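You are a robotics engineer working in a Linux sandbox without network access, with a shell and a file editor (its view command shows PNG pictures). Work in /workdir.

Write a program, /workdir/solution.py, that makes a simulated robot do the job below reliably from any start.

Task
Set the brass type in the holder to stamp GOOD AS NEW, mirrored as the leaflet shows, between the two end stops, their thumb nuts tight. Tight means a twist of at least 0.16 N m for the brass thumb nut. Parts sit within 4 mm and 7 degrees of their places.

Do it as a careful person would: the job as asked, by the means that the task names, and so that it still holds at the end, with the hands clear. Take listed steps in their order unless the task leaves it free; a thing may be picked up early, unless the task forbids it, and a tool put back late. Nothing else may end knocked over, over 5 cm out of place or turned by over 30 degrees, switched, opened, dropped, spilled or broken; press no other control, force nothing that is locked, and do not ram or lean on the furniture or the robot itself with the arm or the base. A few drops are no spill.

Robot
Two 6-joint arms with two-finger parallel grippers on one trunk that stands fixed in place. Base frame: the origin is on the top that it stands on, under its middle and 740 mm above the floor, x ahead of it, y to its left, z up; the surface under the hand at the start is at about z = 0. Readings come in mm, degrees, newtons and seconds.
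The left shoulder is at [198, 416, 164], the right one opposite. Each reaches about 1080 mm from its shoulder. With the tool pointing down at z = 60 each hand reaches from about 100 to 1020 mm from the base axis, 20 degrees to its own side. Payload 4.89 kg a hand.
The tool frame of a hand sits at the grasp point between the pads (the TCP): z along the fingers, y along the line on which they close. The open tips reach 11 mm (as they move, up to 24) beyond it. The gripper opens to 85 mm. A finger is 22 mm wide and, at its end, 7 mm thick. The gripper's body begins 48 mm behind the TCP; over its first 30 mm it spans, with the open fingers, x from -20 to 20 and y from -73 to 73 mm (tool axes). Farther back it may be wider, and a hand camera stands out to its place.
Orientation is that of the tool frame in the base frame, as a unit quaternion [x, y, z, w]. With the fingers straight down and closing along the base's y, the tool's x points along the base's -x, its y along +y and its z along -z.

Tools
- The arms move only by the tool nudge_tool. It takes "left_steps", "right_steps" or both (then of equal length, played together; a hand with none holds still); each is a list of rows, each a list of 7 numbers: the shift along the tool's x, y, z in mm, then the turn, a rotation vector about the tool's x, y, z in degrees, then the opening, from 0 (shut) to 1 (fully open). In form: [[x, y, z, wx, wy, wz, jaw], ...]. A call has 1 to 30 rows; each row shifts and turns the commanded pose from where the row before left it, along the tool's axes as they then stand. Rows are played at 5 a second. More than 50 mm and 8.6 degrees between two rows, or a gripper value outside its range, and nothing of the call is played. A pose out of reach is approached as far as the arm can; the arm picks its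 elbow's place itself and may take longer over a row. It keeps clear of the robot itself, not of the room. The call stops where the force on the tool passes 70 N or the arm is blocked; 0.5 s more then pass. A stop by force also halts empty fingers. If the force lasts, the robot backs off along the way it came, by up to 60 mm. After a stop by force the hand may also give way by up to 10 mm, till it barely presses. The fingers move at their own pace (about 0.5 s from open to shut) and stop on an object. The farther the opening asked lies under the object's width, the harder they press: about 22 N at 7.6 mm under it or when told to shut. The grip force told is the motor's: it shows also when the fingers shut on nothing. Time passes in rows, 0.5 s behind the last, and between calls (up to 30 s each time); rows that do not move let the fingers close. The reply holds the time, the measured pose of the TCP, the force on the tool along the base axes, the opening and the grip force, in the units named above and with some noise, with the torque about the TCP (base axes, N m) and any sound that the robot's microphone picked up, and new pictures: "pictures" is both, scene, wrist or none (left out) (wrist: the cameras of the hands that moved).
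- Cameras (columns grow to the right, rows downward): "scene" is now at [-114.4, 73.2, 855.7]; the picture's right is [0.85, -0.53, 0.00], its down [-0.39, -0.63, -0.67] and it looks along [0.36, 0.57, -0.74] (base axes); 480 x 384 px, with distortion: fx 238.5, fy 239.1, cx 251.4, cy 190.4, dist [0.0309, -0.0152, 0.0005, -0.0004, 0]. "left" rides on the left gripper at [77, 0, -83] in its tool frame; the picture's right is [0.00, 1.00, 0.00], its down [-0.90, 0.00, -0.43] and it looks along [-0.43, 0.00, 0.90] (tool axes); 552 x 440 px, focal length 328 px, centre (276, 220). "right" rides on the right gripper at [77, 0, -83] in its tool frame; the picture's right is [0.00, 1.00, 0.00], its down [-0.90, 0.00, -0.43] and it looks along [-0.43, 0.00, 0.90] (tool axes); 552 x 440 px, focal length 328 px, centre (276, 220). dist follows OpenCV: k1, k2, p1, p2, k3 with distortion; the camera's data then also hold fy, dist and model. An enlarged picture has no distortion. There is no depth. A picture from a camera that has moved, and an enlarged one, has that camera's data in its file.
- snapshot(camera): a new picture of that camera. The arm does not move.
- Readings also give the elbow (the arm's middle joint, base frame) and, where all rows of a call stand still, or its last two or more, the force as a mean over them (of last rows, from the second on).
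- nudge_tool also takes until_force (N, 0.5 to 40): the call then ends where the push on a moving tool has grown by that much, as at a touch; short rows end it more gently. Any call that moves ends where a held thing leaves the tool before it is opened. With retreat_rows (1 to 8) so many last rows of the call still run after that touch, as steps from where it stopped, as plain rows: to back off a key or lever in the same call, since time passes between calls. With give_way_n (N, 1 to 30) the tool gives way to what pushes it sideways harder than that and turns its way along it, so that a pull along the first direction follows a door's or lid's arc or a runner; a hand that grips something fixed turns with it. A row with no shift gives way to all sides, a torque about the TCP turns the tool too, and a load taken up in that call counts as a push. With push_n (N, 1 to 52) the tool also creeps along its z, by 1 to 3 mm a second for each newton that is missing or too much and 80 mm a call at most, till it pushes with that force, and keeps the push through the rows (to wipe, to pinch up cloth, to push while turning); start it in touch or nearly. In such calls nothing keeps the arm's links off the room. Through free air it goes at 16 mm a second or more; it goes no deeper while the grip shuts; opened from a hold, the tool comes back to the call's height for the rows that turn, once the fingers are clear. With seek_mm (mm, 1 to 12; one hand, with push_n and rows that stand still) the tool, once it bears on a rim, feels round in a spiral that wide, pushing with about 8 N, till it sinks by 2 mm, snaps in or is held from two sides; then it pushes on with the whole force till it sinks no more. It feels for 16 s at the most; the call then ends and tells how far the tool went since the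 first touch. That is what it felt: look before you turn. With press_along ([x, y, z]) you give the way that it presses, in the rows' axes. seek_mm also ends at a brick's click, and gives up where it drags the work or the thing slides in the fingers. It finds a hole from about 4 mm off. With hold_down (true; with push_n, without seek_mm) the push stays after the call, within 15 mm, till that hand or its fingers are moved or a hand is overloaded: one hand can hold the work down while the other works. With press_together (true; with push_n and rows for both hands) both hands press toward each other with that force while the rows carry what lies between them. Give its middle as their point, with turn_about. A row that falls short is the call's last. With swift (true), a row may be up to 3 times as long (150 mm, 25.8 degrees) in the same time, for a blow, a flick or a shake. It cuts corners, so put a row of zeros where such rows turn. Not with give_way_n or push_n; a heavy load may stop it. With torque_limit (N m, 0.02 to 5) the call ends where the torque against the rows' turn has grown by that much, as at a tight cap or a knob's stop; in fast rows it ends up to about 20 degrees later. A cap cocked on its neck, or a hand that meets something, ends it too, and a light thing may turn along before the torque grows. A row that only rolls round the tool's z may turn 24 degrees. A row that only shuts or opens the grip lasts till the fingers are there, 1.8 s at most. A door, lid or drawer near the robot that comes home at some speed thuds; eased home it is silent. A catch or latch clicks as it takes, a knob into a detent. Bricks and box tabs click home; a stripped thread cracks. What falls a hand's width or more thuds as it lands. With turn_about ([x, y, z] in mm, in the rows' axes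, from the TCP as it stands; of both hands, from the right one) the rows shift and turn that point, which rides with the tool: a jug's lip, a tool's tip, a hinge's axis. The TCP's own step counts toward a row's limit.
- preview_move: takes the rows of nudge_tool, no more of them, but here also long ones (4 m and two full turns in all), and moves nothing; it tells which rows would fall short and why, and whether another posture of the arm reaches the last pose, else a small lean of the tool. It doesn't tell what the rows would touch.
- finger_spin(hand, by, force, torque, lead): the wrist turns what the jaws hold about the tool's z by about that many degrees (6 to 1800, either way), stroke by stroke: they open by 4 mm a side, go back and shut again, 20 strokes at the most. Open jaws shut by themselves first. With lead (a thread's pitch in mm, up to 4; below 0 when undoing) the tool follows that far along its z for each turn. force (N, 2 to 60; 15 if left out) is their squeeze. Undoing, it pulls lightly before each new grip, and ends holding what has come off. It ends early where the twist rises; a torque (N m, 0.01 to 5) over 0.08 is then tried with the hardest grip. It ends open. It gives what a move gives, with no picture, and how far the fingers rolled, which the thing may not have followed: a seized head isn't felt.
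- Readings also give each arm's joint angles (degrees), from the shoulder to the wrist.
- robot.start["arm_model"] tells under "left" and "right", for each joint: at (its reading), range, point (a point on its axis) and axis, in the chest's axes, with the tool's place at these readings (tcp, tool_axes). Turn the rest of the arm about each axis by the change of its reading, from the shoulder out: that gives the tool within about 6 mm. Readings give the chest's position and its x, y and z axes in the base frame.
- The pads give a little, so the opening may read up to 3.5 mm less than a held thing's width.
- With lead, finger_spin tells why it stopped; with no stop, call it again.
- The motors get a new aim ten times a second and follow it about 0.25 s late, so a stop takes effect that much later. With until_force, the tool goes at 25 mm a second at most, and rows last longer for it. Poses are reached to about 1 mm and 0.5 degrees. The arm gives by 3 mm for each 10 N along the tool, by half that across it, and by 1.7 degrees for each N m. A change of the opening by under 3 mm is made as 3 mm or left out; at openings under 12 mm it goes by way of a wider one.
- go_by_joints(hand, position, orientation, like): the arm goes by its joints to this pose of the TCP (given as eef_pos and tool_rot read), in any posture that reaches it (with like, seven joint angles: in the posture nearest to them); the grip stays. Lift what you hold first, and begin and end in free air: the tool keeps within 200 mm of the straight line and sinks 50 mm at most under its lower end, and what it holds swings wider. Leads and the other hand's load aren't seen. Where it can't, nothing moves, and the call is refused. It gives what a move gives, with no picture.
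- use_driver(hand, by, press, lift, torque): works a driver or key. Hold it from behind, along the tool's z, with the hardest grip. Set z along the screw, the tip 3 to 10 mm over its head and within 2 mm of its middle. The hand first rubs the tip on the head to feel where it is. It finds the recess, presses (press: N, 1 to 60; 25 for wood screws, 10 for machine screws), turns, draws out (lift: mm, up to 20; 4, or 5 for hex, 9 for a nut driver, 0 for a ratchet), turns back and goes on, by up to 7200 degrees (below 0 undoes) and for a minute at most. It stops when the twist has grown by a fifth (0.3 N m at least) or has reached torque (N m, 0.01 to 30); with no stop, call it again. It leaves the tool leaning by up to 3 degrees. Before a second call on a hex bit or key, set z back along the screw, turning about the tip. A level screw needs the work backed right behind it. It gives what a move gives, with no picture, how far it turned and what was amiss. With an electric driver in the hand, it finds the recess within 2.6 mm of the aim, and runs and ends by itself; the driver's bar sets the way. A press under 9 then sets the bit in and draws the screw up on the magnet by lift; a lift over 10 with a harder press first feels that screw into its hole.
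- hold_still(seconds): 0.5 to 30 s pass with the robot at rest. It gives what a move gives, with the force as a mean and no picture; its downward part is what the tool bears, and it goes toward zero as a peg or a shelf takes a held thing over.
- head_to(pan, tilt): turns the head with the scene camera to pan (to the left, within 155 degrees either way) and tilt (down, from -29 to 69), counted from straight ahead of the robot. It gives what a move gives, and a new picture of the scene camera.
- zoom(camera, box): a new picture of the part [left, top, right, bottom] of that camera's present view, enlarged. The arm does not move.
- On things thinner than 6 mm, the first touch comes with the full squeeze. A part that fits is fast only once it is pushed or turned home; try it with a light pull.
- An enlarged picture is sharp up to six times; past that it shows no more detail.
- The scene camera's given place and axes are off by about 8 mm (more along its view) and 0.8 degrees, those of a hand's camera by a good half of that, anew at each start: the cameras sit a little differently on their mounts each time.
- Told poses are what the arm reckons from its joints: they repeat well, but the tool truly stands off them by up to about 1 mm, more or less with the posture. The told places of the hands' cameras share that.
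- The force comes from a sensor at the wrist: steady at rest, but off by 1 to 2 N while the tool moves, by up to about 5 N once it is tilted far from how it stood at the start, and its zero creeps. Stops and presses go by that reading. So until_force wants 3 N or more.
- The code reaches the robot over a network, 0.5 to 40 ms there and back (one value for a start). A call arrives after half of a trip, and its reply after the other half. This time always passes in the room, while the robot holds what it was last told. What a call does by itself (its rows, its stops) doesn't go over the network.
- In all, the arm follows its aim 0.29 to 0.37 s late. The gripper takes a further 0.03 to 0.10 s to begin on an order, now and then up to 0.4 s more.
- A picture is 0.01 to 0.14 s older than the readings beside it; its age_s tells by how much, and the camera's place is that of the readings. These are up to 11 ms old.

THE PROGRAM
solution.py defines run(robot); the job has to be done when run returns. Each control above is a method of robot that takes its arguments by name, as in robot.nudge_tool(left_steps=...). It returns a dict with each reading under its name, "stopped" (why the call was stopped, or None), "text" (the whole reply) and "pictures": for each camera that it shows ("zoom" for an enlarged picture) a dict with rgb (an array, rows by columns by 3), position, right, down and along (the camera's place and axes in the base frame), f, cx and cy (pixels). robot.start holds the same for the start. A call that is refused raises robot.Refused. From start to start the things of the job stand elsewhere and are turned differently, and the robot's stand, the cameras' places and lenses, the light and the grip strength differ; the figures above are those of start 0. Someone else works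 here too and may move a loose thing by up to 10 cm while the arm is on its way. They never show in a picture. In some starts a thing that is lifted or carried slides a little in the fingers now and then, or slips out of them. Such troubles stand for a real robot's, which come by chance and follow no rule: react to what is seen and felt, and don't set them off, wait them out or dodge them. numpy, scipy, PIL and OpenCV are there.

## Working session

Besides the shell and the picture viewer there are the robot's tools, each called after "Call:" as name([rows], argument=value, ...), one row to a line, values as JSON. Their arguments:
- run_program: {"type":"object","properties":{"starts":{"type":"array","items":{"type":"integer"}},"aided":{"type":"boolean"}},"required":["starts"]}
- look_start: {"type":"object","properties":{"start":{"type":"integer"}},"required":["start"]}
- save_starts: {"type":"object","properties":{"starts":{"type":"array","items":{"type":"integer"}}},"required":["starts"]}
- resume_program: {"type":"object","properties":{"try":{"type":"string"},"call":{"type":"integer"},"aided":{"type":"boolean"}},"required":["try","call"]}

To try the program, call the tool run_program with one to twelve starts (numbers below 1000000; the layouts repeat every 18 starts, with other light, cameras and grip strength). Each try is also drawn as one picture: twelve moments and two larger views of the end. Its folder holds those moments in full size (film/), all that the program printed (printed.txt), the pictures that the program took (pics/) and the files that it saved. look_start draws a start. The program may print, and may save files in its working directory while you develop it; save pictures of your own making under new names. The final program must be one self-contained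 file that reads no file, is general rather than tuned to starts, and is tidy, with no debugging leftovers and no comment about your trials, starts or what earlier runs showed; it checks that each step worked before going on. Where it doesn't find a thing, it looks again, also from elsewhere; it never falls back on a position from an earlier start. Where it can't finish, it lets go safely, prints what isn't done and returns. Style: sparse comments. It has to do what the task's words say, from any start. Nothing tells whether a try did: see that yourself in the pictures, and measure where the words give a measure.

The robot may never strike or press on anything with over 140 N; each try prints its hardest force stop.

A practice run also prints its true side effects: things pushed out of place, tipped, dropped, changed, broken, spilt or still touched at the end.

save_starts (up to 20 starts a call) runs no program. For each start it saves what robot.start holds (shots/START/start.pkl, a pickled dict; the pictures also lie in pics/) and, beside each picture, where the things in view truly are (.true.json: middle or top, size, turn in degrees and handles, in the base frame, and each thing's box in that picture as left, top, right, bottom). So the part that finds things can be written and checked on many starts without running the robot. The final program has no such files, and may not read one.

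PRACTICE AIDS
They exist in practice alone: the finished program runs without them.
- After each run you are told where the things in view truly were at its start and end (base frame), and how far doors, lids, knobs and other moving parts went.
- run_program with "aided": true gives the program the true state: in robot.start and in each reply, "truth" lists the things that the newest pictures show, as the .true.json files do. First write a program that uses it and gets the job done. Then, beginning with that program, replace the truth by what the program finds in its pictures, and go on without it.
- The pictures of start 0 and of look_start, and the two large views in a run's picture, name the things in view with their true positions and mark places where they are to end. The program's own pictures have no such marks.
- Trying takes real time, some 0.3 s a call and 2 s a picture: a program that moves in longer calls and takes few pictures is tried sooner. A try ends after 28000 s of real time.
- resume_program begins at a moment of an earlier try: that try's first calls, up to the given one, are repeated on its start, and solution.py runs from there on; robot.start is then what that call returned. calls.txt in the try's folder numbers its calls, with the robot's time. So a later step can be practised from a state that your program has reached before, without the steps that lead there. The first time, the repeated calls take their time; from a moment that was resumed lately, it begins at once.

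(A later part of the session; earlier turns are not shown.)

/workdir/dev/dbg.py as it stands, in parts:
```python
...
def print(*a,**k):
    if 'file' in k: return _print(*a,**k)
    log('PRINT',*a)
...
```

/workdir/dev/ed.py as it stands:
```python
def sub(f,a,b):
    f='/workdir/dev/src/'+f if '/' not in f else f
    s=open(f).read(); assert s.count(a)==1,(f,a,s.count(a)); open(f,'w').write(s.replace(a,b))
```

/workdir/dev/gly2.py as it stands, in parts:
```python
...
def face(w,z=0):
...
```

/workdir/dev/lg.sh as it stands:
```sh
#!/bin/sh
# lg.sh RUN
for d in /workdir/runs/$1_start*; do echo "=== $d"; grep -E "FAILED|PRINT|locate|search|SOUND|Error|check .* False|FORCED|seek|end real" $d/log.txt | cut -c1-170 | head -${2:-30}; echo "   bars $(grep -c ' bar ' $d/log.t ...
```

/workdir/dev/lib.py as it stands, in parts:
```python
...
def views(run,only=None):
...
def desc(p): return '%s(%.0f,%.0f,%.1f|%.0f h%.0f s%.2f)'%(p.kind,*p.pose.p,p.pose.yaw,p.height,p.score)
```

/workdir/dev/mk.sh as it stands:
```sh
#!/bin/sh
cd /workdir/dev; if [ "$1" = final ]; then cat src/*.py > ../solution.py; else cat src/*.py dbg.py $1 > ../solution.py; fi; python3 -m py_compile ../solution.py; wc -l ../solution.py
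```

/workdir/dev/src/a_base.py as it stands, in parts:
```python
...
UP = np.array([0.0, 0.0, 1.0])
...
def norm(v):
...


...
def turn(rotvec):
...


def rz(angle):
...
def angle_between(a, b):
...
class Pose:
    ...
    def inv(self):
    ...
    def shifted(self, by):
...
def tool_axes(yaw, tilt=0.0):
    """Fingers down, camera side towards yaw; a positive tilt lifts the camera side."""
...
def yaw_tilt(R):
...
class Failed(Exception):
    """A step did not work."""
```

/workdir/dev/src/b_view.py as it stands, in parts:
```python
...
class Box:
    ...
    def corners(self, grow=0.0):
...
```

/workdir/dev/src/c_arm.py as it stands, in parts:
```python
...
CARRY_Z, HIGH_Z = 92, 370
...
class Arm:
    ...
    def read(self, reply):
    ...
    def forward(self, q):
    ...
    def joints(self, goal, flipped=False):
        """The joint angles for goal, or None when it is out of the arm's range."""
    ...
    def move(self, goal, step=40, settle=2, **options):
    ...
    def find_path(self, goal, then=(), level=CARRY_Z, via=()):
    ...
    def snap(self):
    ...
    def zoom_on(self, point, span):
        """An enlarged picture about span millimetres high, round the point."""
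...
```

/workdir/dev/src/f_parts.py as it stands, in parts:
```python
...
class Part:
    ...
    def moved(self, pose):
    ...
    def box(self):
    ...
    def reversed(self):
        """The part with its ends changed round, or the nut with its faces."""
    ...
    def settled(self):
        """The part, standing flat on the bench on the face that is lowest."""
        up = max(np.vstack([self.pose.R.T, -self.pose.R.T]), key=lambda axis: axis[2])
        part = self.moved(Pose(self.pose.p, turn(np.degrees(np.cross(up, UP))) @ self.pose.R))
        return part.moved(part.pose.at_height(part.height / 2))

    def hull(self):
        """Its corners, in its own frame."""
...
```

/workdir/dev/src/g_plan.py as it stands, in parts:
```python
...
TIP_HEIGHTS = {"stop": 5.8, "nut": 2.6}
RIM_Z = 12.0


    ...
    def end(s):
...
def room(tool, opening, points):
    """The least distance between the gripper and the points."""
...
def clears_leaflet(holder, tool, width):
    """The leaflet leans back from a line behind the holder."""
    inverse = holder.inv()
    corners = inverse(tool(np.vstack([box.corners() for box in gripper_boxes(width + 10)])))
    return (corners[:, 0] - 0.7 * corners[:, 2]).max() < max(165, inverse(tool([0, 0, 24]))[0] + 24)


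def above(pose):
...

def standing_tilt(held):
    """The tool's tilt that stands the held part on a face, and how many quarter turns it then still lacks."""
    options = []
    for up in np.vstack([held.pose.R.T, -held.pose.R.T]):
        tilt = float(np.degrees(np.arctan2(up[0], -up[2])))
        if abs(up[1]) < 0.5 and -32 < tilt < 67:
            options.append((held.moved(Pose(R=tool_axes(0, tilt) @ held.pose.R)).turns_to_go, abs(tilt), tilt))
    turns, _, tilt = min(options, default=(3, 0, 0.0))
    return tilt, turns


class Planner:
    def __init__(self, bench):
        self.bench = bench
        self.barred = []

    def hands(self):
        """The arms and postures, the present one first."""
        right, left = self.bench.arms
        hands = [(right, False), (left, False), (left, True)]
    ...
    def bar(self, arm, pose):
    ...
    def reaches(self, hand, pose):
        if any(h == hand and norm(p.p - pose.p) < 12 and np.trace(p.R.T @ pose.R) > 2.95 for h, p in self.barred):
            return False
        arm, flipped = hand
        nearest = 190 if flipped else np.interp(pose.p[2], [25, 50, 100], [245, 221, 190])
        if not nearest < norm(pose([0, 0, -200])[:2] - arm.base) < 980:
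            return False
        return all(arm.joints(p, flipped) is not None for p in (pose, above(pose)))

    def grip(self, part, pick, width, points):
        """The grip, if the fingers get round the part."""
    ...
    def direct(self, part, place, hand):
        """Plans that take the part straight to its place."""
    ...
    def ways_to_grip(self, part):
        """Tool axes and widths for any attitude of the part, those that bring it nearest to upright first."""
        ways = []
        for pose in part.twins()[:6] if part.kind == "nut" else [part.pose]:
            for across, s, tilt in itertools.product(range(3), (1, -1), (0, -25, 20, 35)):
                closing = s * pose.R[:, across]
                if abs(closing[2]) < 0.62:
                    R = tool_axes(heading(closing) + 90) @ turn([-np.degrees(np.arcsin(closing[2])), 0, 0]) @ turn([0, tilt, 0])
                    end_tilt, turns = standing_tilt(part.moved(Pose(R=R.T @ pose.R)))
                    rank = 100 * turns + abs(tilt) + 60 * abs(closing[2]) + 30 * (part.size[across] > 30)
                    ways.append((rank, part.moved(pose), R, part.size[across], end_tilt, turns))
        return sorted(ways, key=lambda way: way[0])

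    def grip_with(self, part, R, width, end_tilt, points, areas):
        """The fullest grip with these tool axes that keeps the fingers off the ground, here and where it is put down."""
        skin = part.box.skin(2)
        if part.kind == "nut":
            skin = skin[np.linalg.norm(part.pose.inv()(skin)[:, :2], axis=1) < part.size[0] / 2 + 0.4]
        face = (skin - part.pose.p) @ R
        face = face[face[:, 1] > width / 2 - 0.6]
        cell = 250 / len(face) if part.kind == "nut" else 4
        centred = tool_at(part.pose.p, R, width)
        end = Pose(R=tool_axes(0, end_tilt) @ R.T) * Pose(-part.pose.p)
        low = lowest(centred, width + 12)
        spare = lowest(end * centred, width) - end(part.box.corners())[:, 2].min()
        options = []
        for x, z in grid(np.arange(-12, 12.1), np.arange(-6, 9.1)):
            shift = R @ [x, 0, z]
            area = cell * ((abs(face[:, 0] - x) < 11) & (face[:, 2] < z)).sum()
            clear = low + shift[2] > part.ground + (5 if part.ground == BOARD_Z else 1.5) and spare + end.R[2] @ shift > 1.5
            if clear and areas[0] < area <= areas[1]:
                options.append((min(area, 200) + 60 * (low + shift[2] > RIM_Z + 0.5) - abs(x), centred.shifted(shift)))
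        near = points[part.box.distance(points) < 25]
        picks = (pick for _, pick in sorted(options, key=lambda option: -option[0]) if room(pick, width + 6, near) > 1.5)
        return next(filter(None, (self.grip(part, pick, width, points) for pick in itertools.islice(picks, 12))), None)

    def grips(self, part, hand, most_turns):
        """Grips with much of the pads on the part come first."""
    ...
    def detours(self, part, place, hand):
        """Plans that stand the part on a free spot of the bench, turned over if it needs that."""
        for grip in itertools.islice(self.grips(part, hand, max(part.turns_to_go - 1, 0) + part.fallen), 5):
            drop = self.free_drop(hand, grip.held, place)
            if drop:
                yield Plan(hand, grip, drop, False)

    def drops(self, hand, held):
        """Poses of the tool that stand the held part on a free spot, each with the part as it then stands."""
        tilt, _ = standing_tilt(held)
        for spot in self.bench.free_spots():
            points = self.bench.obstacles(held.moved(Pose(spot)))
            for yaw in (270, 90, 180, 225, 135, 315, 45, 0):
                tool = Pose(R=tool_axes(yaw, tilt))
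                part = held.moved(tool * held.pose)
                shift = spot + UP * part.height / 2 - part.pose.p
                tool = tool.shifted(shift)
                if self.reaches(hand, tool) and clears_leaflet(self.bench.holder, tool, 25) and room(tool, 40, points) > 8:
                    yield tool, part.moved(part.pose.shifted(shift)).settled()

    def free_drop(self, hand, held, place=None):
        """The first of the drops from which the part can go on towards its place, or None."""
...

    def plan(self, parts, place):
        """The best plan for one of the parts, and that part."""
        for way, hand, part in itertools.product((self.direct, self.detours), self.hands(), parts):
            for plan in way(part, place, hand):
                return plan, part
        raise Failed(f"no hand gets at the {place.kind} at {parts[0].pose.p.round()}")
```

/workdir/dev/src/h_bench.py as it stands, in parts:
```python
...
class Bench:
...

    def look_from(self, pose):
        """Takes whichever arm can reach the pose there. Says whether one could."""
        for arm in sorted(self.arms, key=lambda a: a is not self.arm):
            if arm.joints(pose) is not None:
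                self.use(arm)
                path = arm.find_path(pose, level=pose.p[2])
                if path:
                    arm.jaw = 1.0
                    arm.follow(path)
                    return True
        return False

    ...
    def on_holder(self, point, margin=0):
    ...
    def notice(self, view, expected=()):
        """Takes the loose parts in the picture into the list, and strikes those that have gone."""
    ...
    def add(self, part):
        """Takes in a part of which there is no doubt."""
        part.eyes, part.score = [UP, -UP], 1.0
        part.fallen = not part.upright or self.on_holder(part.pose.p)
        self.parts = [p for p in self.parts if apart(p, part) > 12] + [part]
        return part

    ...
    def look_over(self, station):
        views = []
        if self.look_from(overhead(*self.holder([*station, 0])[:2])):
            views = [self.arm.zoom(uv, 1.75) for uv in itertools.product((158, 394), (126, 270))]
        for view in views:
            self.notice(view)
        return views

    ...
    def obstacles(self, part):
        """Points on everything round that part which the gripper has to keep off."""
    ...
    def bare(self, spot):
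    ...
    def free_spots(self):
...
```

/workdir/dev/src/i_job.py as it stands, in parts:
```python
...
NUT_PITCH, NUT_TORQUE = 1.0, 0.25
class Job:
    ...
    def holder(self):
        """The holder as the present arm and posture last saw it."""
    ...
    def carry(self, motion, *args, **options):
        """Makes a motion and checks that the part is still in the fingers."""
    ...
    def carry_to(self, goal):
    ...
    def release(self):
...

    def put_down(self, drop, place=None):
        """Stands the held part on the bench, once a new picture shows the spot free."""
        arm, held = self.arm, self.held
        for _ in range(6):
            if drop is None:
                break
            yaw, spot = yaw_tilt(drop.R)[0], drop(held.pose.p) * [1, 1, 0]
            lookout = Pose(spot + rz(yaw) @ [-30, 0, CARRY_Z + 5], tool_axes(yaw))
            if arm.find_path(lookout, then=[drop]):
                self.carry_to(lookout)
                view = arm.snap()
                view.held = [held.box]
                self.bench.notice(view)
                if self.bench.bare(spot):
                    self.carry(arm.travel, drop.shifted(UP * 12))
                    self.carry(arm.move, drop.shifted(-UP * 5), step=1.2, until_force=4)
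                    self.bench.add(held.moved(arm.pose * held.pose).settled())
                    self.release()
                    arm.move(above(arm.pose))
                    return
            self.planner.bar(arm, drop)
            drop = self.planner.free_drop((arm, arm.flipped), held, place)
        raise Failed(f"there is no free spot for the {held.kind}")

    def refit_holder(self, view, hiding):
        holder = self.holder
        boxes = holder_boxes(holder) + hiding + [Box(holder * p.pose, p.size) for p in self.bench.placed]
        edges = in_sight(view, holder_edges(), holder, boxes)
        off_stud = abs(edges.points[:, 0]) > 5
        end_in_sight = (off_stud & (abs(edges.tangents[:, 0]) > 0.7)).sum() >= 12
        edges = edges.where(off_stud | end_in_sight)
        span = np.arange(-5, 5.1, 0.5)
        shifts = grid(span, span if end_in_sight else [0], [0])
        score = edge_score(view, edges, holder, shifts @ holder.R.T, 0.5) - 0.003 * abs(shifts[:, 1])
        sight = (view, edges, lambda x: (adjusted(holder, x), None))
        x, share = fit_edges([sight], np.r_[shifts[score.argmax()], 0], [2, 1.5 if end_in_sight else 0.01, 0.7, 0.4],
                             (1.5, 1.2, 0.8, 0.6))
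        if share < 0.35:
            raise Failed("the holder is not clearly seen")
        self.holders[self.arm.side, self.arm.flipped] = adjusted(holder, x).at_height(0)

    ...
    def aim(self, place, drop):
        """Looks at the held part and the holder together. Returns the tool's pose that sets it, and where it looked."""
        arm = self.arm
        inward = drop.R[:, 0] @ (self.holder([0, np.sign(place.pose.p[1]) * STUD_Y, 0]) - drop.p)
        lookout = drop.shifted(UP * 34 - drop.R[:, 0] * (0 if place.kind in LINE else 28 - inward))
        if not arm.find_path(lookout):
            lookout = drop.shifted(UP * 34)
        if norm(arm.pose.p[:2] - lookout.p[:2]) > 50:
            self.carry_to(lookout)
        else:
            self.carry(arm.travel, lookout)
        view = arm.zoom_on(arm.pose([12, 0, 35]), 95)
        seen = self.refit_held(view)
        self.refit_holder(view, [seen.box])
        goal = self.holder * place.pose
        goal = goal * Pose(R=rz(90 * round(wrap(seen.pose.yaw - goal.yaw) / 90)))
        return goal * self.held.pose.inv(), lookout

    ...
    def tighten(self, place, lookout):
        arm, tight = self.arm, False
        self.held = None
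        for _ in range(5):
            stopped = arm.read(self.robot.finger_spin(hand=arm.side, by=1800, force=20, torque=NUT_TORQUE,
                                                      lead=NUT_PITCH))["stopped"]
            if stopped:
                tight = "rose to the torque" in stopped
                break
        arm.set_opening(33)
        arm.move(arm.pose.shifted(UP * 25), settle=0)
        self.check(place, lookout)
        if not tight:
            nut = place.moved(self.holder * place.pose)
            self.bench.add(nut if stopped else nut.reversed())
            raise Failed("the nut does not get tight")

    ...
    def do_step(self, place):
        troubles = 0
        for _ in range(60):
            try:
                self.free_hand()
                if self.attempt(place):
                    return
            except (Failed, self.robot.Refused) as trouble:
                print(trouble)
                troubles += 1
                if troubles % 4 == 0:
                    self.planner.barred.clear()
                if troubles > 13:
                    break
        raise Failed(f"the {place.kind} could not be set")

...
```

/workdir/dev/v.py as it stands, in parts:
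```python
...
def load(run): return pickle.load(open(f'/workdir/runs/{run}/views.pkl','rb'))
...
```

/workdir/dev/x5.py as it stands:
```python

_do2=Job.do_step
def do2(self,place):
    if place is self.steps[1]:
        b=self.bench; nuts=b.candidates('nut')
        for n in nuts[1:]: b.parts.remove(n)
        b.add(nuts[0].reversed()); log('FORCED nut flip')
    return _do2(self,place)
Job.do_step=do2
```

```bash
cd /workdir/dev; python3 - <<'E'
from ed import sub
s=open('src/g_plan.py').read()
a=s.index('def standing_tilt(held):'); b=s.index('class Planner:')
s=s[:a]+'''def standing_tilts(held):
    """Tilts of the tool from which the held part settles on a face, each after the quarter turns it then lacks."""
    options = []
    for up in np.vstack([held.pose.R.T, -held.pose.R.T]):
        tilt = float(np.degrees(np.arctan2(up[0], -up[2])))
        topples = 40 if held.kind == "nut" and abs(up @ held.pose.R[:, 2]) > 0.5 else 12
        if abs(up[1]) < 0.5 and -32 < tilt < MOST_TILT + topples:
            options.append((held.moved(Pose(R=tool_axes(0, tilt) @ held.pose.R)).turns_to_go, min(tilt, MOST_TILT)))
    return sorted(options, key=lambda option: (option[0], abs(option[1]))) or [(3, 0.0)]


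def looking_down_on(spot, yaw):
    return Pose(spot * [1, 1, 0] + rz(yaw) @ [-30, 0, CARRY_Z + 5], tool_axes(yaw))


'''+s[b:]
open('src/g_plan.py','w').write(s)
sub('g_plan.py','RIM_Z = 12.0\n','RIM_Z, MOST_TILT = 12.0, 55.0\nLEAFLET_X, LEAFLET_LEAN = 165, 0.7\n')
sub('g_plan.py','''    return (corners[:, 0] - 0.7 * corners[:, 2]).max() < max(165, inverse(tool([0, 0, 24]))[0] + 24)''',
'''    return (corners @ [1, 0, -LEAFLET_LEAN]).max() < max(LEAFLET_X, inverse(tool([0, 0, 24]))[0] + 24)''')
sub('g_plan.py','''        return all(arm.joints(p, flipped) is not None for p in (pose, above(pose)))
''','''        q = arm.joints(pose, flipped)
        if q is None or arm.joints(above(pose), flipped) is None:
            return False
        wrist = self.bench.holder.inv()([*arm.forward(q)[2][3:5], pose([0, 0, -242])])
        return wrist[:, 2].min() > 150 and (wrist @ [1, 0, -LEAFLET_LEAN]).max() < LEAFLET_X - 85
''')
sub('g_plan.py','''                    end_tilt, turns = standing_tilt(part.moved(Pose(R=R.T @ pose.R)))
''','''                    turns, end_tilt = standing_tilts(part.moved(Pose(R=R.T @ pose.R)))[0]
''')
sub('g_plan.py','''        face = face[face[:, 1] > width / 2 - 0.6]
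        cell = 250 / len(face) if part.kind == "nut" else 4
''','''        face = face[face[:, 1] > width / 2 - (1.5 if part.kind == "nut" else 0.6)]
        cell = 200 / len(face) if part.kind == "nut" else 4
''')
sub('g_plan.py','''end(part.box.corners())[:, 2].min()''','''end(part.pose(part.hull()))[:, 2].min()''')
s=open('src/g_plan.py').read()
a=s.index('    def drops(self, hand, held):'); b=s.index('    def plan(self, parts, place):')
s=s[:a]+'''    def drops(self, hand, held, tilt):
        """Poses of the tool that stand the held part on a free spot, each with the part as it then stands."""
        for spot in self.bench.free_spots():
            points = self.bench.obstacles(held.moved(Pose(spot)))
            for yaw in (270, 90, 180, 225, 135, 315, 45, 0):
                tool = Pose(R=tool_axes(yaw, tilt))
                part = held.moved(tool * held.pose)
                shift = spot + UP * part.height / 2 - part.pose.p
                tool = tool.shifted(shift)
                if (self.reaches(hand, tool) and self.reaches(hand, looking_down_on(spot, yaw))
                        and clears_leaflet(self.bench.holder, tool, 25) and room(tool, 40, points) > 8):
                    yield tool, part.moved(part.pose.shifted(shift)).settled()

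    def useful_drop(self, hand, held, place):
        """The first of the drops from which the part can go on towards its place, or None."""
        for tool, part in itertools.islice(self.drops(hand, held, standing_tilts(held)[0][1]), 48):
            if any(self.direct(part, place, h) if part.upright else next(self.grips(part, h, part.turns_to_go - 1), None)
                   for h in self.hands()):
                return tool
        return None

    def plain_drop(self, hand, held):
        tilt = min((tilt for _, tilt in standing_tilts(held)), key=abs)
        return next((tool for tool, _ in self.drops(hand, held, tilt)), None)

'''+s[b:]
open('src/g_plan.py','w').write(s)
sub('g_plan.py','self.free_drop(hand, grip.held, place)','self.useful_drop(hand, grip.held, place)')

s=open('src/i_job.py').read()
a=s.index('    def put_down(self'); b=s.index('    def refit_holder(')
s=s[:a]+'''    def put_down(self, drop=None, place=None):
        """Stands the held part on the bench, once a new picture shows the spot free."""
        arm, held, planner = self.arm, self.held, self.planner
        hand = arm, arm.flipped
        for _ in range(6):
            drop = drop or (place and planner.useful_drop(hand, held, place)) or planner.plain_drop(hand, held)
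            if drop is None:
                break
            spot = drop(held.pose.p) * [1, 1, 0]
            lookout = looking_down_on(spot, yaw_tilt(drop.R)[0])
            if arm.find_path(lookout, then=[above(drop), drop]):
                self.carry_to(lookout)
                view = arm.snap()
                view.held = [held.box]
                self.bench.notice(view)
                if self.bench.bare(spot):
                    self.carry(arm.travel, drop.shifted(UP * 12))
                    self.carry(arm.move, drop.shifted(-UP * 5), step=1.2, until_force=4)
                    self.bench.add(held.moved(arm.pose * held.pose).settled())
                    self.release()
                    arm.move(above(arm.pose))
                    return
            planner.bar(arm, drop)
            drop = None
        raise Failed(f"there is no free spot for the {held.kind}")

'''+s[b:]
open('src/i_job.py','w').write(s)
sub('i_job.py','''        arm = self.arm
        self.carry(arm.rise, CARRY_Z)
        if self.held:
            self.put_down(self.planner.free_drop((arm, arm.flipped), self.held))
''','''        self.carry(self.arm.rise, CARRY_Z)
        if self.held:
            self.put_down()
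''')
sub('i_job.py','''        arm, tight = self.arm, False
        self.held = None
        for _ in range(5):
            stopped = arm.read(self.robot.finger_spin(hand=arm.side, by=1800, force=20, torque=NUT_TORQUE,
                                                      lead=NUT_PITCH))["stopped"]
            if stopped:
                tight = "rose to the torque" in stopped
                break
''','''        arm, self.held = self.arm, None
        for _ in range(4):
            reply = self.robot.finger_spin(hand=arm.side, by=1800, force=20, torque=NUT_TORQUE, lead=NUT_PITCH)
            stopped = arm.read(reply)["stopped"] or ""
            if stopped:
                break
''')
sub('i_job.py','''        if not tight:
            nut = place.moved(self.holder * place.pose)
            self.bench.add(nut if stopped else nut.reversed())
''','''        if "rose to the torque" not in stopped:
            nut = place.moved(self.holder * place.pose)
            off_thread = not stopped or "shut on nothing" in stopped
            self.bench.add(nut.reversed() if off_thread else nut)
''')
sub('i_job.py','for _ in range(60):','for _ in range(120):')
sub('i_job.py','if troubles > 13:','if troubles > 20:')
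sub('h_bench.py','part.fallen = not part.upright or self.on_holder(part.pose.p)','part.fallen = not part.upright or part.ground > 0')
sub('h_bench.py','''    def look_from(self, pose):
        """Takes whichever arm can reach the pose there. Says whether one could."""
        for arm in sorted(self.arms, key=lambda a: a is not self.arm):
''','''    def arms_in_turn(self):
        return sorted(self.arms, key=lambda arm: arm is not self.arm)

    def look_from(self, pose, arms=None):
        """Takes whichever arm can reach the pose there. Says whether one could."""
        for arm in arms or self.arms_in_turn():
''')
sub('h_bench.py','''        views = []
        for yaw in (270, 180, 90, 0, 225, 135):
            pose = Pose(point * [1, 1, 0] + rz(yaw) @ [40, 0, max(point[2], 25) + 85], tool_axes(yaw))
            if len(views) < 4 and clears_leaflet(self.holder, pose, 75) and self.look_from(pose):
                views.append(self.arm.zoom_on(point, 110))
''','''        views, poses = [], [Pose(point * [1, 1, 0] + rz(yaw) @ [40, 0, max(point[2], 25) + 85], tool_axes(yaw))
                            for yaw in (270, 180, 90, 0, 225, 135, 315, 45)]
        for arm, enough in zip(self.arms_in_turn(), (4, 3)):
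            for pose in [pose for pose in poses if clears_leaflet(self.holder, pose, 75)]:
                if len(views) < enough and self.look_from(pose, [arm]):
                    views.append(arm.zoom_on(point, 110))
                    poses.remove(pose)
''')
E
cat > t18.py <<'E'
from lib import *
import time
class R: pass
r=R(); r.start=pickle.load(open('/workdir/shots/17/start.pkl','rb'))
job=Job(r); b=job.bench; b.holder=Pose([259,100,0]); b.empty[:]=True
def go(p,place):
    for i in range(4):
        b.parts=[]; b.add(p); t=time.time()
        try: pl,_=job.planner.plan([p],place)
        except Failed as e: print(e); return
        g=pl.grip; print(p.kind,pl.arm.side,pl.flipped,g.pick.p.round(1),np.round(yaw_tilt(g.pick.R)),g.width,g.opening,'held',g.held.pose.p.round(1),'->',pl.drop.p.round(1),np.round(yaw_tilt(pl.drop.R)),pl.final,round(time.time()-t,1),flush=True)
        if pl.final: print(); return
        p=p.moved(pl.drop*g.held.pose).settled(); print('   now',desc(p),p.turns_to_go)
b.placed=job.steps[:9]; go(Part('space',Pose([292.5,-7.5,17.5],rz(116))),job.steps[9])
b.placed=job.steps[:14]; go(Part('nut',Pose([350,50,5.5],rz(10))).reversed(),job.steps[14])
go(job.steps[14].moved(b.holder*job.steps[14].pose).reversed(),job.steps[14])
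go(Part('nut',Pose([350,50,11.65],rz(50)@turn([90,0,0])@rz(13))),job.steps[14])
b.placed=job.steps[:7]
go(Part('A',Pose([350,50,10.5],rz(20)@turn([0,90,0]))),job.steps[7])
go(Part('S',Pose([350,50,11.5],rz(20)@turn([0,180,0]))),job.steps[8])
go(Part('space',Pose([350,50,6],rz(20)@turn([90,0,0]))),job.steps[9])
go(Part('stop',Pose([350,50,10.5],rz(20)@turn([0,90,0]))),job.steps[13])
b.holder=Pose([259,600,0]); b.placed=job.steps[:1]; b.arm=b.arms[1]; b.arm.q[4]=-90
go(Part('nut',Pose([346,619,5.5],rz(10))).reversed(),job.steps[1])
E
timeout 300 python3 t18.py
```

```text
space right False [299.7  -4.   37.8] [206.   0.] 21.0 27.0 held [ 8.   0.  20.3] -> [339.  108.   29.8] [270.   0.] False 0.8
   now space(339,100,9.5|-180 h19 s1.00) 0
space right False [339.  106.5  36.3] [270.   0.] 21.0 33.0 held [ 6.5  0.  26.8] -> [259.  138.6  58.3] [270.   0.] True 0.2

nut right False [348.2  60.1  27.4] [100. -25.] 23.3 35.3 held [ 0.   0.  24.2] -> [339.  119.8  26.3] [270.  55.] False 0.6
   now nut(339,100,11.7|0 h23 s1.00) 1
nut right False [339.   99.   33.8] [270.   0.] 23.3 35.3 held [-1.   0.  22.2] -> [339.   67.6  24.7] [270.  55.] False 0.9
   now nut(339,50,5.9|-180 h12 s1.00) 0
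nut right False [339.   50.   26.8] [180.   0.] 23.3 35.3 held [ 0.   0.  21.3] -> [259.  233.3  59.8] [270.   0.] True 0.5

nut right False [259.  243.1  59.5] [ 90. -25.] 23.3 35.3 held [ 0.   0.  23.2] -> [339.  119.   25.7] [270.  55.] False 0.5
   now nut(339,100,11.7|0 h23 s1.00) 1
nut right False [339.   99.   33.8] [270.   0.] 23.3 35.3 held [-1.   0.  22.2] -> [339.   67.6  24.7] [270.  55.] False 0.9
   now nut(339,50,5.9|-180 h12 s1.00) 0
nut right False [339.   50.   26.8] [180.   0.] 23.3 35.3 held [ 0.   0.  21.3] -> [259.  233.3  59.8] [270.   0.] True 0.6

nut right False [350.8  49.4  33.8] [-40.   0.] 23.3 35.3 held [-1.   0.  22.2] -> [339.  117.6  24.7] [270.  55.] False 0.9
   now nut(339,100,5.9|90 h12 s1.00) 0
nut right False [339.  100.   26.8] [210.   0.] 23.3 35.3 held [ 0.   0.  21.3] -> [259.  233.3  59.8] [270.   0.] True 0.7

A right False [350.   50.   36.9] [200.   0.] 17.0 29.0 held [ 0.   0.  26.4] -> [339.  100.   36.9] [270.   0.] False 0.2
   now A(339,100,10.5|90 h21 s1.00) 1
A right False [339.  108.8  38.9] [ 90. -25.] 17.0 29.0 held [ 4.   0.  29.4] -> [339.   76.4  26.8] [270.  55.] False 0.2
   now A(339,50,11.5|-90 h23 s1.00) 0
A right False [343.   50.   36.3] [180.   0.] 21.0 33.0 held [ 4.  -0.  24.8] -> [259.  107.4  58.3] [270.   0.] True 0.1

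S right False [342.1  47.1  39. ] [200. -25.] 14.0 26.0 held [ 4.   0.  28.5] -> [339.  125.7  25.4] [270.  55.] False 0.2
   now S(339,100,10.5|90 h21 s1.00) 1
S right False [339.   91.2  39. ] [270. -25.] 14.0 26.0 held [ 4.   0.  29.5] -> [339.   76.5  26.8] [270.  55.] False 0.2
   now S(339,50,11.5|90 h23 s1.00) 0
S right False [333.5  50.   36.3] [180.   0.] 21.0 33.0 held [-5.5  0.  24.8] -> [259.  124.5  58.3] [90.  0.] True 0.1

space right False [346.2  60.5  27.6] [110. -25.] 21.0 33.0 held [-1.  -0.  24.3] -> [339.  119.3  25.1] [270.  55.] False 0.3
   now space(339,100,9.5|-0 h19 s1.00) 0
space right False [339.  106.5  36.3] [270.   0.] 21.0 33.0 held [ 6.5  0.  26.8] -> [259.  138.6  58.3] [270.   0.] True 0.1

stop right False [337.3  45.4  22.9] [200. -25.] 50.0 62.0 held [-7.  -0.  16.9] -> [339.  134.9  22.7] [270.  55.] False 0.2
   now stop(339,125,5.5|90 h11 s1.00) 0
stop right False [339.  125.   30.1] [180.   0.] 21.0 33.0 held [ 0.   0.  24.6] -> [259.  220.3  52.1] [270.   0.] True 0.1

nut left True [347.8 608.9  27.4] [-80. -25.] 23.3 35.3 held [ 0.   0.  24.2] -> [339.  530.2  26.3] [90. 55.] False 0.5
   now nut(339,550,11.7|-0 h23 s1.00) 1
nut left True [339.  551.   33.8] [90.  0.] 23.3 35.3 held [-1.   0.  22.2] -> [339.  582.4  24.7] [90. 55.] False 0.7
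   now nut(339,600,5.9|-90 h12 s1.00) 0
nut left True [339.  600.   26.8] [180.   0.] 23.3 35.3 held [ 0.   0.  21.3] -> [259.  466.7  59.8] [270.   0.] True 0.4
```

```bash
cd /workdir/dev; python3 - <<'E'
from ed import sub
sub('f_parts.py','''        part = self.moved(Pose(self.pose.p, turn(np.degrees(np.cross(up, UP))) @ self.pose.R))
''','''        axis = np.cross(up, UP)
        part = self.moved(Pose(self.pose.p, turn(axis * angle_between(up, UP) / (norm(axis) + 1e-9)) @ self.pose.R))
''')
E
./mk.sh x5.py
```

```text
2132 ../solution.py
```

Call:
run_program(starts=[54,39,32,34,33])

```text
start 54: the program ran to its end; ended at 2166 s after 1439 calls; force stops 1, the hardest at 70 N; side effects: none; picture: runs/023_start54/film.png
truly, at the start (base frame, mm): letter g type middle [169.0, 789.0, 20.0], turned -104.0 degrees; letter o type middle [246.0, 329.0, 20.0], turned -95.0 degrees; letter o type middle [210.0, 873.0, 20.0], turned -77.0 degrees; letter d type middle [314.0, 387.0, 20.0], turned 144.0 degrees; blank type space middle [163.0, 686.0, 10.0], turned 113.0 degrees; letter a type middle [105.0, 848.0, 20.0], turned -77.0 degrees; letter s type middle [354.0, 319.0, 20.0], turned -95.0 degrees; blank type space middle [331.0, 664.0, 10.0], turned 149.0 degrees; letter n type middle [118.0, 796.0, 20.0], turned -77.0 degrees; letter e type middle [300.0, 324.0, 20.0], turned -95.0 degrees; letter w type middle [158.0, 861.0, 20.0], turned -77.0 degrees; black end stop middle [361.0, 748.0, 6.0], turned 92.0 degrees; brass thumb nut middle [367.0, 538.0, 6.0], turned -95.0 degrees; brass thumb nut middle [347.0, 619.0, 6.0], turned 45.0 degrees; letter i type middle [223.0, 821.0, 20.0], turned -77.0 degrees; type board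 middle [191.0, 841.0, 6.0], turned -77.0 degrees
truly, at the end (base frame, mm): letter g type middle [259.0, 514.0, 34.0], turned -90.0 degrees; letter o type middle [260.0, 554.0, 34.0], turned -90.0 degrees; letter o type middle [259.0, 534.0, 34.0], turned -90.0 degrees; letter d type middle [259.0, 573.0, 34.0], turned -90.0 degrees; blank type space middle [259.0, 588.0, 32.0], turned 90.0 degrees; letter a type middle [259.0, 603.0, 34.0], turned -90.0 degrees; letter s type middle [259.0, 618.0, 34.0], turned -90.0 degrees; blank type space middle [259.0, 631.0, 32.0], turned 89.0 degrees; letter n type middle [259.0, 646.0, 34.0], turned -91.0 degrees; letter e type middle [259.0, 661.0, 34.0], turned -90.0 degrees; letter w type middle [259.0, 681.0, 34.0], turned -90.0 degrees; black end stop middle [259.0, 720.0, 28.0], turned 89.0 degrees; brass thumb nut middle [259.0, 733.0, 38.0], turned -11.0 degrees; type board middle [329.0, 348.0, 6.0], turned -95.0 degrees; leaflet middle [599.0, 720.0, 133.0], turned -90.0 degrees; dark heel lift middle [319.0, 206.0, 5.0], turned -80.0 degrees

start 39: the program ran to its end; ended at 1301 s after 853 calls; force stops 0; side effects: none; picture: runs/023_start39/film.png
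truly, at the start (base frame, mm): letter g type middle [255.0, 364.0, 20.0], turned -76.0 degrees; letter o type middle [147.0, -181.0, 20.0], turned -95.0 degrees; letter o type middle [303.0, 420.0, 20.0], turned -99.0 degrees; letter d type middle [206.0, -132.0, 20.0], turned -95.0 degrees; blank type space middle [462.0, 65.0, 10.0], turned -164.0 degrees; letter s type middle [255.0, -190.0, 20.0], turned -95.0 degrees; blank type space middle [164.0, 112.0, 10.0], turned -31.0 degrees; letter e type middle [201.0, -185.0, 20.0], turned -95.0 degrees; black end stop middle [416.0, -4.0, 6.0], turned -111.0 degrees; black end stop middle [379.0, 224.0, 6.0], turned 75.0 degrees; brass thumb nut middle [398.0, 77.0, 6.0], turned -88.0 degrees; brass thumb nut middle [360.0, 136.0, 6.0], turned -117.0 degrees; leaflet middle [585.0, 121.0, 133.0], turned -90.0 degrees; letter l type middle [313.0, -141.0, 20.0], turned -95.0 degrees; letter i type middle [294.0, 367.0, 20.0], turned -99.0 degrees; black rubber heel tip middle [409.0, -379.0, 5.0], turned -90.0 degrees
truly, at the end (base frame, mm): letter g type middle [259.0, 14.0, 34.0], turned -90.0 degrees; letter o type middle [259.0, 34.0, 34.0], turned -90.0 degrees; letter o type middle [259.0, 54.0, 34.0], turned -90.0 degrees; letter d type middle [259.0, 73.0, 34.0], turned -90.0 degrees; blank type space middle [259.0, 88.0, 32.0], turned -90.0 degrees; letter a type middle [259.0, 103.0, 34.0], turned -90.0 degrees; letter s type middle [259.0, 118.0, 34.0], turned -90.0 degrees; blank type space middle [259.0, 131.0, 32.0], turned 90.0 degrees; letter n type middle [259.0, 146.0, 34.0], turned -90.0 degrees; letter e type middle [259.0, 161.0, 34.0], turned -90.0 degrees; letter w type middle [259.0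, 181.0, 34.0], turned -90.0 degrees; black end stop middle [259.0, -20.0, 28.0], turned -90.0 degrees; black end stop middle [259.0, 220.0, 28.0], turned 90.0 degrees; brass thumb nut middle [259.0, 233.0, 38.0], turned 52.0 degrees; brass thumb nut middle [259.0, -33.0, 38.0], turned -53.0 degrees; letter l type middle [313.0, -141.0, 20.0], turned -95.0 degrees

start 32: the program ran to its end; ended at 1188 s after 733 calls; force stops 0; side effects: none; picture: runs/023_start32/film.png
truly, at the start (base frame, mm): letter g type middle [176.0, 841.0, 20.0], turned -82.0 degrees; letter o type middle [215.0, 316.0, 20.0], turned -94.0 degrees; letter o type middle [221.0, 902.0, 20.0], turned -82.0 degrees; letter d type middle [273.0, 366.0, 20.0], turned -94.0 degrees; blank type space middle [176.0, 687.0, 10.0], turned 67.0 degrees; letter a type middle [115.0, 887.0, 20.0], turned -82.0 degrees; letter s type middle [323.0, 308.0, 20.0], turned -94.0 degrees; blank type space middle [345.0, 686.0, 10.0], turned 121.0 degrees; letter n type middle [122.0, 834.0, 20.0], turned -82.0 degrees; letter e type middle [281.0, 325.0, 20.0], turned -51.0 degrees; letter w type middle [168.0, 895.0, 20.0], turned -82.0 degrees; brass thumb nut middle [391.0, 570.0, 6.0], turned -113.0 degrees; brass thumb nut middle [330.0, 600.0, 6.0], turned -52.0 degrees; letter i type middle [229.0, 849.0, 20.0], turned -82.0 degrees; type board middle [199.0, 872.0, 6.0], turned -82.0 degrees; knurled cap nut middle [219.0, 1073.0, 15.0], turned -90.0 degrees
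truly, at the end (base frame, mm): letter g type middle [259.0, 514.0, 34.0], turned -90.0 degrees; letter o type middle [259.0, 554.0, 34.0], turned 90.0 degrees; letter o type middle [259.0, 534.0, 34.0], turned -90.0 degrees; letter d type middle [259.0, 573.0, 34.0], turned -90.0 degrees; blank type space middle [259.0, 588.0, 32.0], turned 90.0 degrees; letter a type middle [259.0, 602.0, 34.0], turned -90.0 degrees; letter s type middle [259.0, 618.0, 34.0], turned -90.0 degrees; blank type space middle [259.0, 632.0, 32.0], turned 90.0 degrees; letter n type middle [259.0, 646.0, 34.0], turned -90.0 degrees; black end stop middle [259.0, 721.0, 28.0], turned 90.0 degrees; type board middle [298.0, 337.0, 6.0], turned -94.0 degrees; leaflet middle [587.0, 681.0, 133.0], turned -85.0 degrees; dark heel lift middle [319.0, 206.0, 5.0], turned -80.0 degrees; cracked heel lift middle [229.0, 206.0, 5.0], turned -78.0 degrees; type board middle [198.0, 872.0, 6.0], turned -82.0 degrees; pale heel lift middle [319.0, 121.0, 5.0], turned -88.0 degrees

start 34: the program ran to its end; ended at 932 s after 576 calls; force stops 0; side effects: none; picture: runs/023_start34/film.png
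truly, at the start (base frame, mm): letter g type middle [165.0, 769.0, 20.0], turned -63.0 degrees; letter o type middle [266.0, 317.0, 20.0], turned -47.0 degrees; letter o type middle [188.0, 841.0, 20.0], turned -63.0 degrees; letter d type middle [312.0, 397.0, 20.0], turned 38.0 degrees; blank type space middle [411.0, 627.0, 10.0], turned 40.0 degrees; letter a type middle [92.0, 792.0, 20.0], turned -63.0 degrees; letter s type middle [363.0, 336.0, 20.0], turned -76.0 degrees; letter n type middle [117.0, 744.0, 20.0], turned -63.0 degrees; letter e type middle [311.0, 323.0, 20.0], turned -76.0 degrees; letter w type middle [140.0, 817.0, 20.0], turned -63.0 degrees; black end stop middle [417.0, 495.0, 6.0], turned -111.0 degrees; black end stop middle [369.0, 721.0, 6.0], turned 9.0 degrees; brass thumb nut middle [366.0, 567.0, 6.0], turned -77.0 degrees; letter i type middle [213.0, 793.0, 20.0], turned -63.0 degrees; type board middle [177.0, 805.0, 6.0], turned -63.0 degrees; knurled cap nut middle [219.0, 1073.0, 15.0], turned -90.0 degrees
truly, at the end (base frame, mm): letter g type middle [259.0, 514.0, 34.0], turned -90.0 degrees; letter o type middle [259.0, 534.0, 34.0], turned 90.0 degrees; letter o type middle [259.0, 554.0, 34.0], turned 90.0 degrees; letter d type middle [259.0, 573.0, 34.0], turned -90.0 degrees; blank type space middle [259.0, 589.0, 32.0], turned 90.0 degrees; letter a type middle [259.0, 603.0, 34.0], turned -90.0 degrees; letter s type middle [259.0, 619.0, 34.0], turned -90.0 degrees; blank type space middle [259.0, 632.0, 32.0], turned -90.0 degrees; black end stop middle [259.0, 721.0, 27.0], turned 90.0 degrees; brass thumb nut middle [259.0, 733.0, 38.0], turned -11.0 degrees; type board middle [331.0, 355.0, 6.0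], turned -76.0 degrees; letter i type middle [213.0, 793.0, 20.0], turned -63.0 degrees; leaflet middle [566.0, 710.0, 133.0], turned -87.0 degrees; type board middle [177.0, 805.0, 6.0], turned -63.0 degrees; dark heel lift middle [319.0, 206.0, 5.0], turned -80.0 degrees; cracked heel lift middle [229.0, 206.0, 5.0], turned -78.0 degrees

start 33: the program ran to its end; ended at 1189 s after 689 calls; force stops 0; side effects: none; picture: runs/023_start33/film.png
truly, at the start (base frame, mm): letter g type middle [226.0, 609.0, 20.0], turned 161.0 degrees; letter o type middle [151.0, 131.0, 20.0], turned -115.0 degrees; letter o type middle [257.0, 656.0, 20.0], turned -79.0 degrees; letter d type middle [236.0, 137.0, 20.0], turned -129.0 degrees; blank type space middle [242.0, 490.0, 10.0], turned 128.0 degrees; letter a type middle [155.0, 647.0, 20.0], turned 108.0 degrees; letter s type middle [249.0, 86.0, 20.0], turned -115.0 degrees; blank type space middle [446.0, 339.0, 10.0], turned 23.0 degrees; letter n type middle [162.0, 582.0, 20.0], turned -79.0 degrees; letter e type middle [209.0, 91.0, 20.0], turned 35.0 degrees; letter w type middle [215.0, 654.0, 20.0], turned -121.0 degrees; black end stop middle [450.0, 197.0, 6.0], turned -78.0 degrees; black end stop middle [415.0, 494.0, 6.0], turned 82.0 degrees; brass thumb nut middle [435.0, 294.0, 6.0], turned -76.0 degrees; brass thumb nut middle [434.0, 391.0, 6.0], turned 170.0 degrees; knurled cap nut middle [269.0, 823.0, 15.0], turned -90.0 degrees
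truly, at the end (base frame, mm): letter g type middle [309.0, 264.0, 34.0], turned -90.0 degrees; letter o type middle [309.0, 284.0, 34.0], turned -90.0 degrees; letter o type middle [309.0, 304.0, 34.0], turned 90.0 degrees; letter d type middle [309.0, 323.0, 34.0], turned -90.0 degrees; blank type space middle [309.0, 381.0, 32.0], turned -90.0 degrees; letter a type middle [309.0, 353.0, 34.0], turned -90.0 degrees; letter s type middle [309.0, 368.0, 34.0], turned -90.0 degrees; blank type space middle [309.0, 338.0, 32.0], turned 90.0 degrees; letter w type middle [309.0, 431.0, 34.0], turned -90.0 degrees; black end stop middle [309.0, 229.0, 28.0], turned -90.0 degrees; black end stop middle [309.0, 471.0, 28.0], turned 90.0 degrees; brass thumb nut middle [309.0, 217.0, 38.0], turned 6.0 degrees; brass thumb nut middle [309.0, 483.0, 38.0], turned -107.0 degrees; letter l type middle [321.0, 113.0, 20.0], turned -115.0 degrees; letter m type middle [174.0, 180.0, 20.0], turned -115.0 degrees; type board middle [236.0, 122.0, 6.0], turned -115.0 degrees
```

```bash
cd /workdir/dev; ./lg.sh 023 22; grep -h "STOP" ../runs/023_*/log.txt | grep -v "rose to\|left the tool" | cut -c1-150
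```

```text
=== /workdir/runs/023_start32
 113 FORCED nut flip
 165 PRINT the nut slipped out of the fingers
 186 search nut [387.9 625.4  69. ] -> nut(389.0,612.3,5.9|12 h11 s1.00)
 226 seek [258.3 467.2  59.6]
 226 PRINT the nut does not take the thread this way up
 278 PRINT the nut slipped out of the fingers
 325 locate v73-76 [310.5 495.9  14. ] nut(309.8,496.5,11.5|-90 h23 s0.93) tilt 90
 325 locate v73-76 [310.5 495.9  14. ] space(311.8,496.4,11.8|-1 h21 s0.44) tilt 89
 325 search nut [339.5 498.1  67.8] -> nut(309.8,496.5,11.5|-90 h23 s1.00)
 355 PRINT the nut slipped out of the fingers
 366 search nut [310.8 496.4  67.7] -> nut(327.2,474.7,5.9|30 h11 s1.00)
 406 seek [258.6 466.3  65. ]
1188 end real 1028.0 155
   bars 7 detours 24
=== /workdir/runs/023_start33
  95 FORCED nut flip
 173 seek [310.3 218.2  57.4]
 173 PRINT the nut does not take the thread this way up
 784 locate v90-93 [240.7 492.2   8.2] space(224.8,488.3,13.4|-226 h29 s0.00) tilt 111
 801 search space [240.7 492.2   8.2] -> space(166.6,510.1,9.5|37 h19 s1.00)
1188 end real 1019.7 133
   bars 6 detours 13
=== /workdir/runs/023_start34
 108 FORCED nut flip
 122 PRINT the nut slipped out of the fingers
 146 search nut [364.9 568.5  71.4] -> nut(366.7,568.1,5.7|54 h11 s1.00)
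 192 FAILED lower the left arm does not reach the place of the nut
 192 PRINT the left arm does not reach the place of the nut
 418 FAILED lower the O sits askew in the fingers
 418 PRINT the O sits askew in the fingers
 932 end real 813.7 120
   bars 2 detours 5
=== /workdir/runs/023_start39
 102 FORCED nut flip
 140 PRINT the nut slipped out of the fingers
 150 search nut [335.8  73.2  67.8] -> nut(360.0,135.2,5.7|36 h11 s1.00)
 654 PRINT the E slipped out of the fingers
 663 search E [ 200.3 -186.4   66.6] -> E(194.6,-190.0,19.6|-4 h23 s1.00)
 884 locate v174-177 [259.   87.9  35. ] nut(258.9,87.3,39.4|-193 h24 s0.12) tilt 43
 912 locate v178-181 [258.8 129.9  35. ] nut(253.3,112.1,32.6|-175 h23 s0.04) tilt 89
 939 locate v182-185 [306.4  88.5  14. ] nut(308.0,86.2,10.9|53 h23 s0.79) tilt 90
 939 locate v182-185 [306.4  88.5  14. ] space(307.4,86.8,11.2|-219 h23 s0.36) tilt 84
 939 search nut [258.9  98.7   0. ] -> nut(308.0,86.2,10.9|53 h23 s1.00)
 995 PRINT the nut does not take the thread this way up
1044 PRINT the nut slipped out of the fingers
1081 locate v206-209 [336.5  48.5  14. ] nut(336.1,49.1,10.9|-265 h23 s0.87) tilt 89
1081 locate v206-209 [336.5  48.5  14. ] space(334.9,49.0,12.0|-173 h27 s0.34) tilt 26
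1081 search nut [341.6  47.6  67.1] -> nut(336.1,49.1,10.9|-265 h23 s1.00)
1136 seek [259.2 232.1  64.9]
1300 end real 1156.5 221
   bars 5 detours 17
=== /workdir/runs/023_start54
 122 FORCED nut flip
 194 PRINT the nut does not take the thread this way up
 287 locate v58-61 [412.7 598.5  12. ] nut(412.6,599.1,12.0|-176 h24 s0.92) tilt 89
 287 locate v58-61 [412.7 598.5  12. ] space(412.6,601.0,11.7|-92 h21 s0.38) tilt 90
 309 PRINT the nut slipped out of the fingers
 322 search nut [412.4 599.4  65.4] -> nut(366.9,539.4,5.8|78 h11 s1.00)
 936 locate v180-183 [259.4 590.2  35. ] nut(251.9,582.7,24.0|-180 h23 s0.01) tilt 88
 964 locate v184-187 [260.9 631.7  35. ] nut(251.9,630.7,27.9|-183 h23 s0.01) tilt 87
 980 locate v188-191 [318. 224.  14.] nut(317.5,216.4,5.2|-54 h11 s0.06) tilt 1
1001 locate v192-194 [258.9 467.1  35. ] nut(259.0,467.5,39.7|-228 h24 s0.43) tilt 86
1071 locate v219-222 [256.1 560.8  35. ] nut(253.7,573.2,21.7|46 h26 s0.00) tilt 64
1099 locate v223-226 [476.6 825.5  14. ] nut(500.3,856.9,54.8|-185 h25 s0.10) tilt 79
1126 locate v227-230 [262.4 655.4  35. ] nut(253.3,637.3,28.2|-193 h24 s0.03) tilt 86
1153 locate v231-234 [256.1 684.3  35. ] nut(253.9,681.5,27.3|-166 h24 s0.02) tilt 87
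1216 locate v259-262 [411.1 601.4  14. ] nut(411.6,597.4,11.7|-4 h23 s0.91) tilt 90
1216 locate v259-262 [411.1 601.4  14. ] space(411.6,597.4,11.4|84 h25 s0.34) tilt 105
1216 search nut [259.3 601.4   0. ] -> nut(411.6,597.4,11.7|-4 h23 s1.00)
1242 PRINT the nut slipped out of the fingers
1277 locate v273-276 [418.5 713.9  14. ] nut(417.2,714.3,11.8|-171 h23 s0.70) tilt 90
1277 locate v273-276 [418.5 713.9  14. ] space(417.2,712.4,11.6|-261 h22 s0.36) tilt 87
1277 search nut [410.4 598.   68.2] -> nut(417.2,714.3,11.8|-171 h23 s1.00)
1303 PRINT the nut slipped out of the fingers
   bars 1 detours 34
 226 STOP stopped in row 3 (left hand): it sank and bears again, or is held from two sides; the commanded pose is now the measured one
 406 STOP stopped in row 3 (left hand): it sank and bears again, or is held from two sides; the commanded pose is now the measured one
 173 STOP stopped in row 3 (left hand): it sank and bears again, or is held from two sides; the commanded pose is now the measured one
1136 STOP stopped in row 3 (right hand): it sank and bears again, or is held from two sides; the commanded pose is now the measured one
1502 STOP stopped in row 3 (left hand): it sank and bears again, or is held from two sides; the commanded pose is now the measured one
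1728 STOP stopped in row 3 (left hand): it sank and bears again, or is held from two sides; the commanded pose is now the measured one
1858 STOP stopped in row 3 (left hand): it sank and bears again, or is held from two sides; the commanded pose is now the measured one
1859 STOP stopped in row 3 (left hand): the force on the tool passed its limit at 70 N (the readings are from after the stop); the commanded pose is n
```

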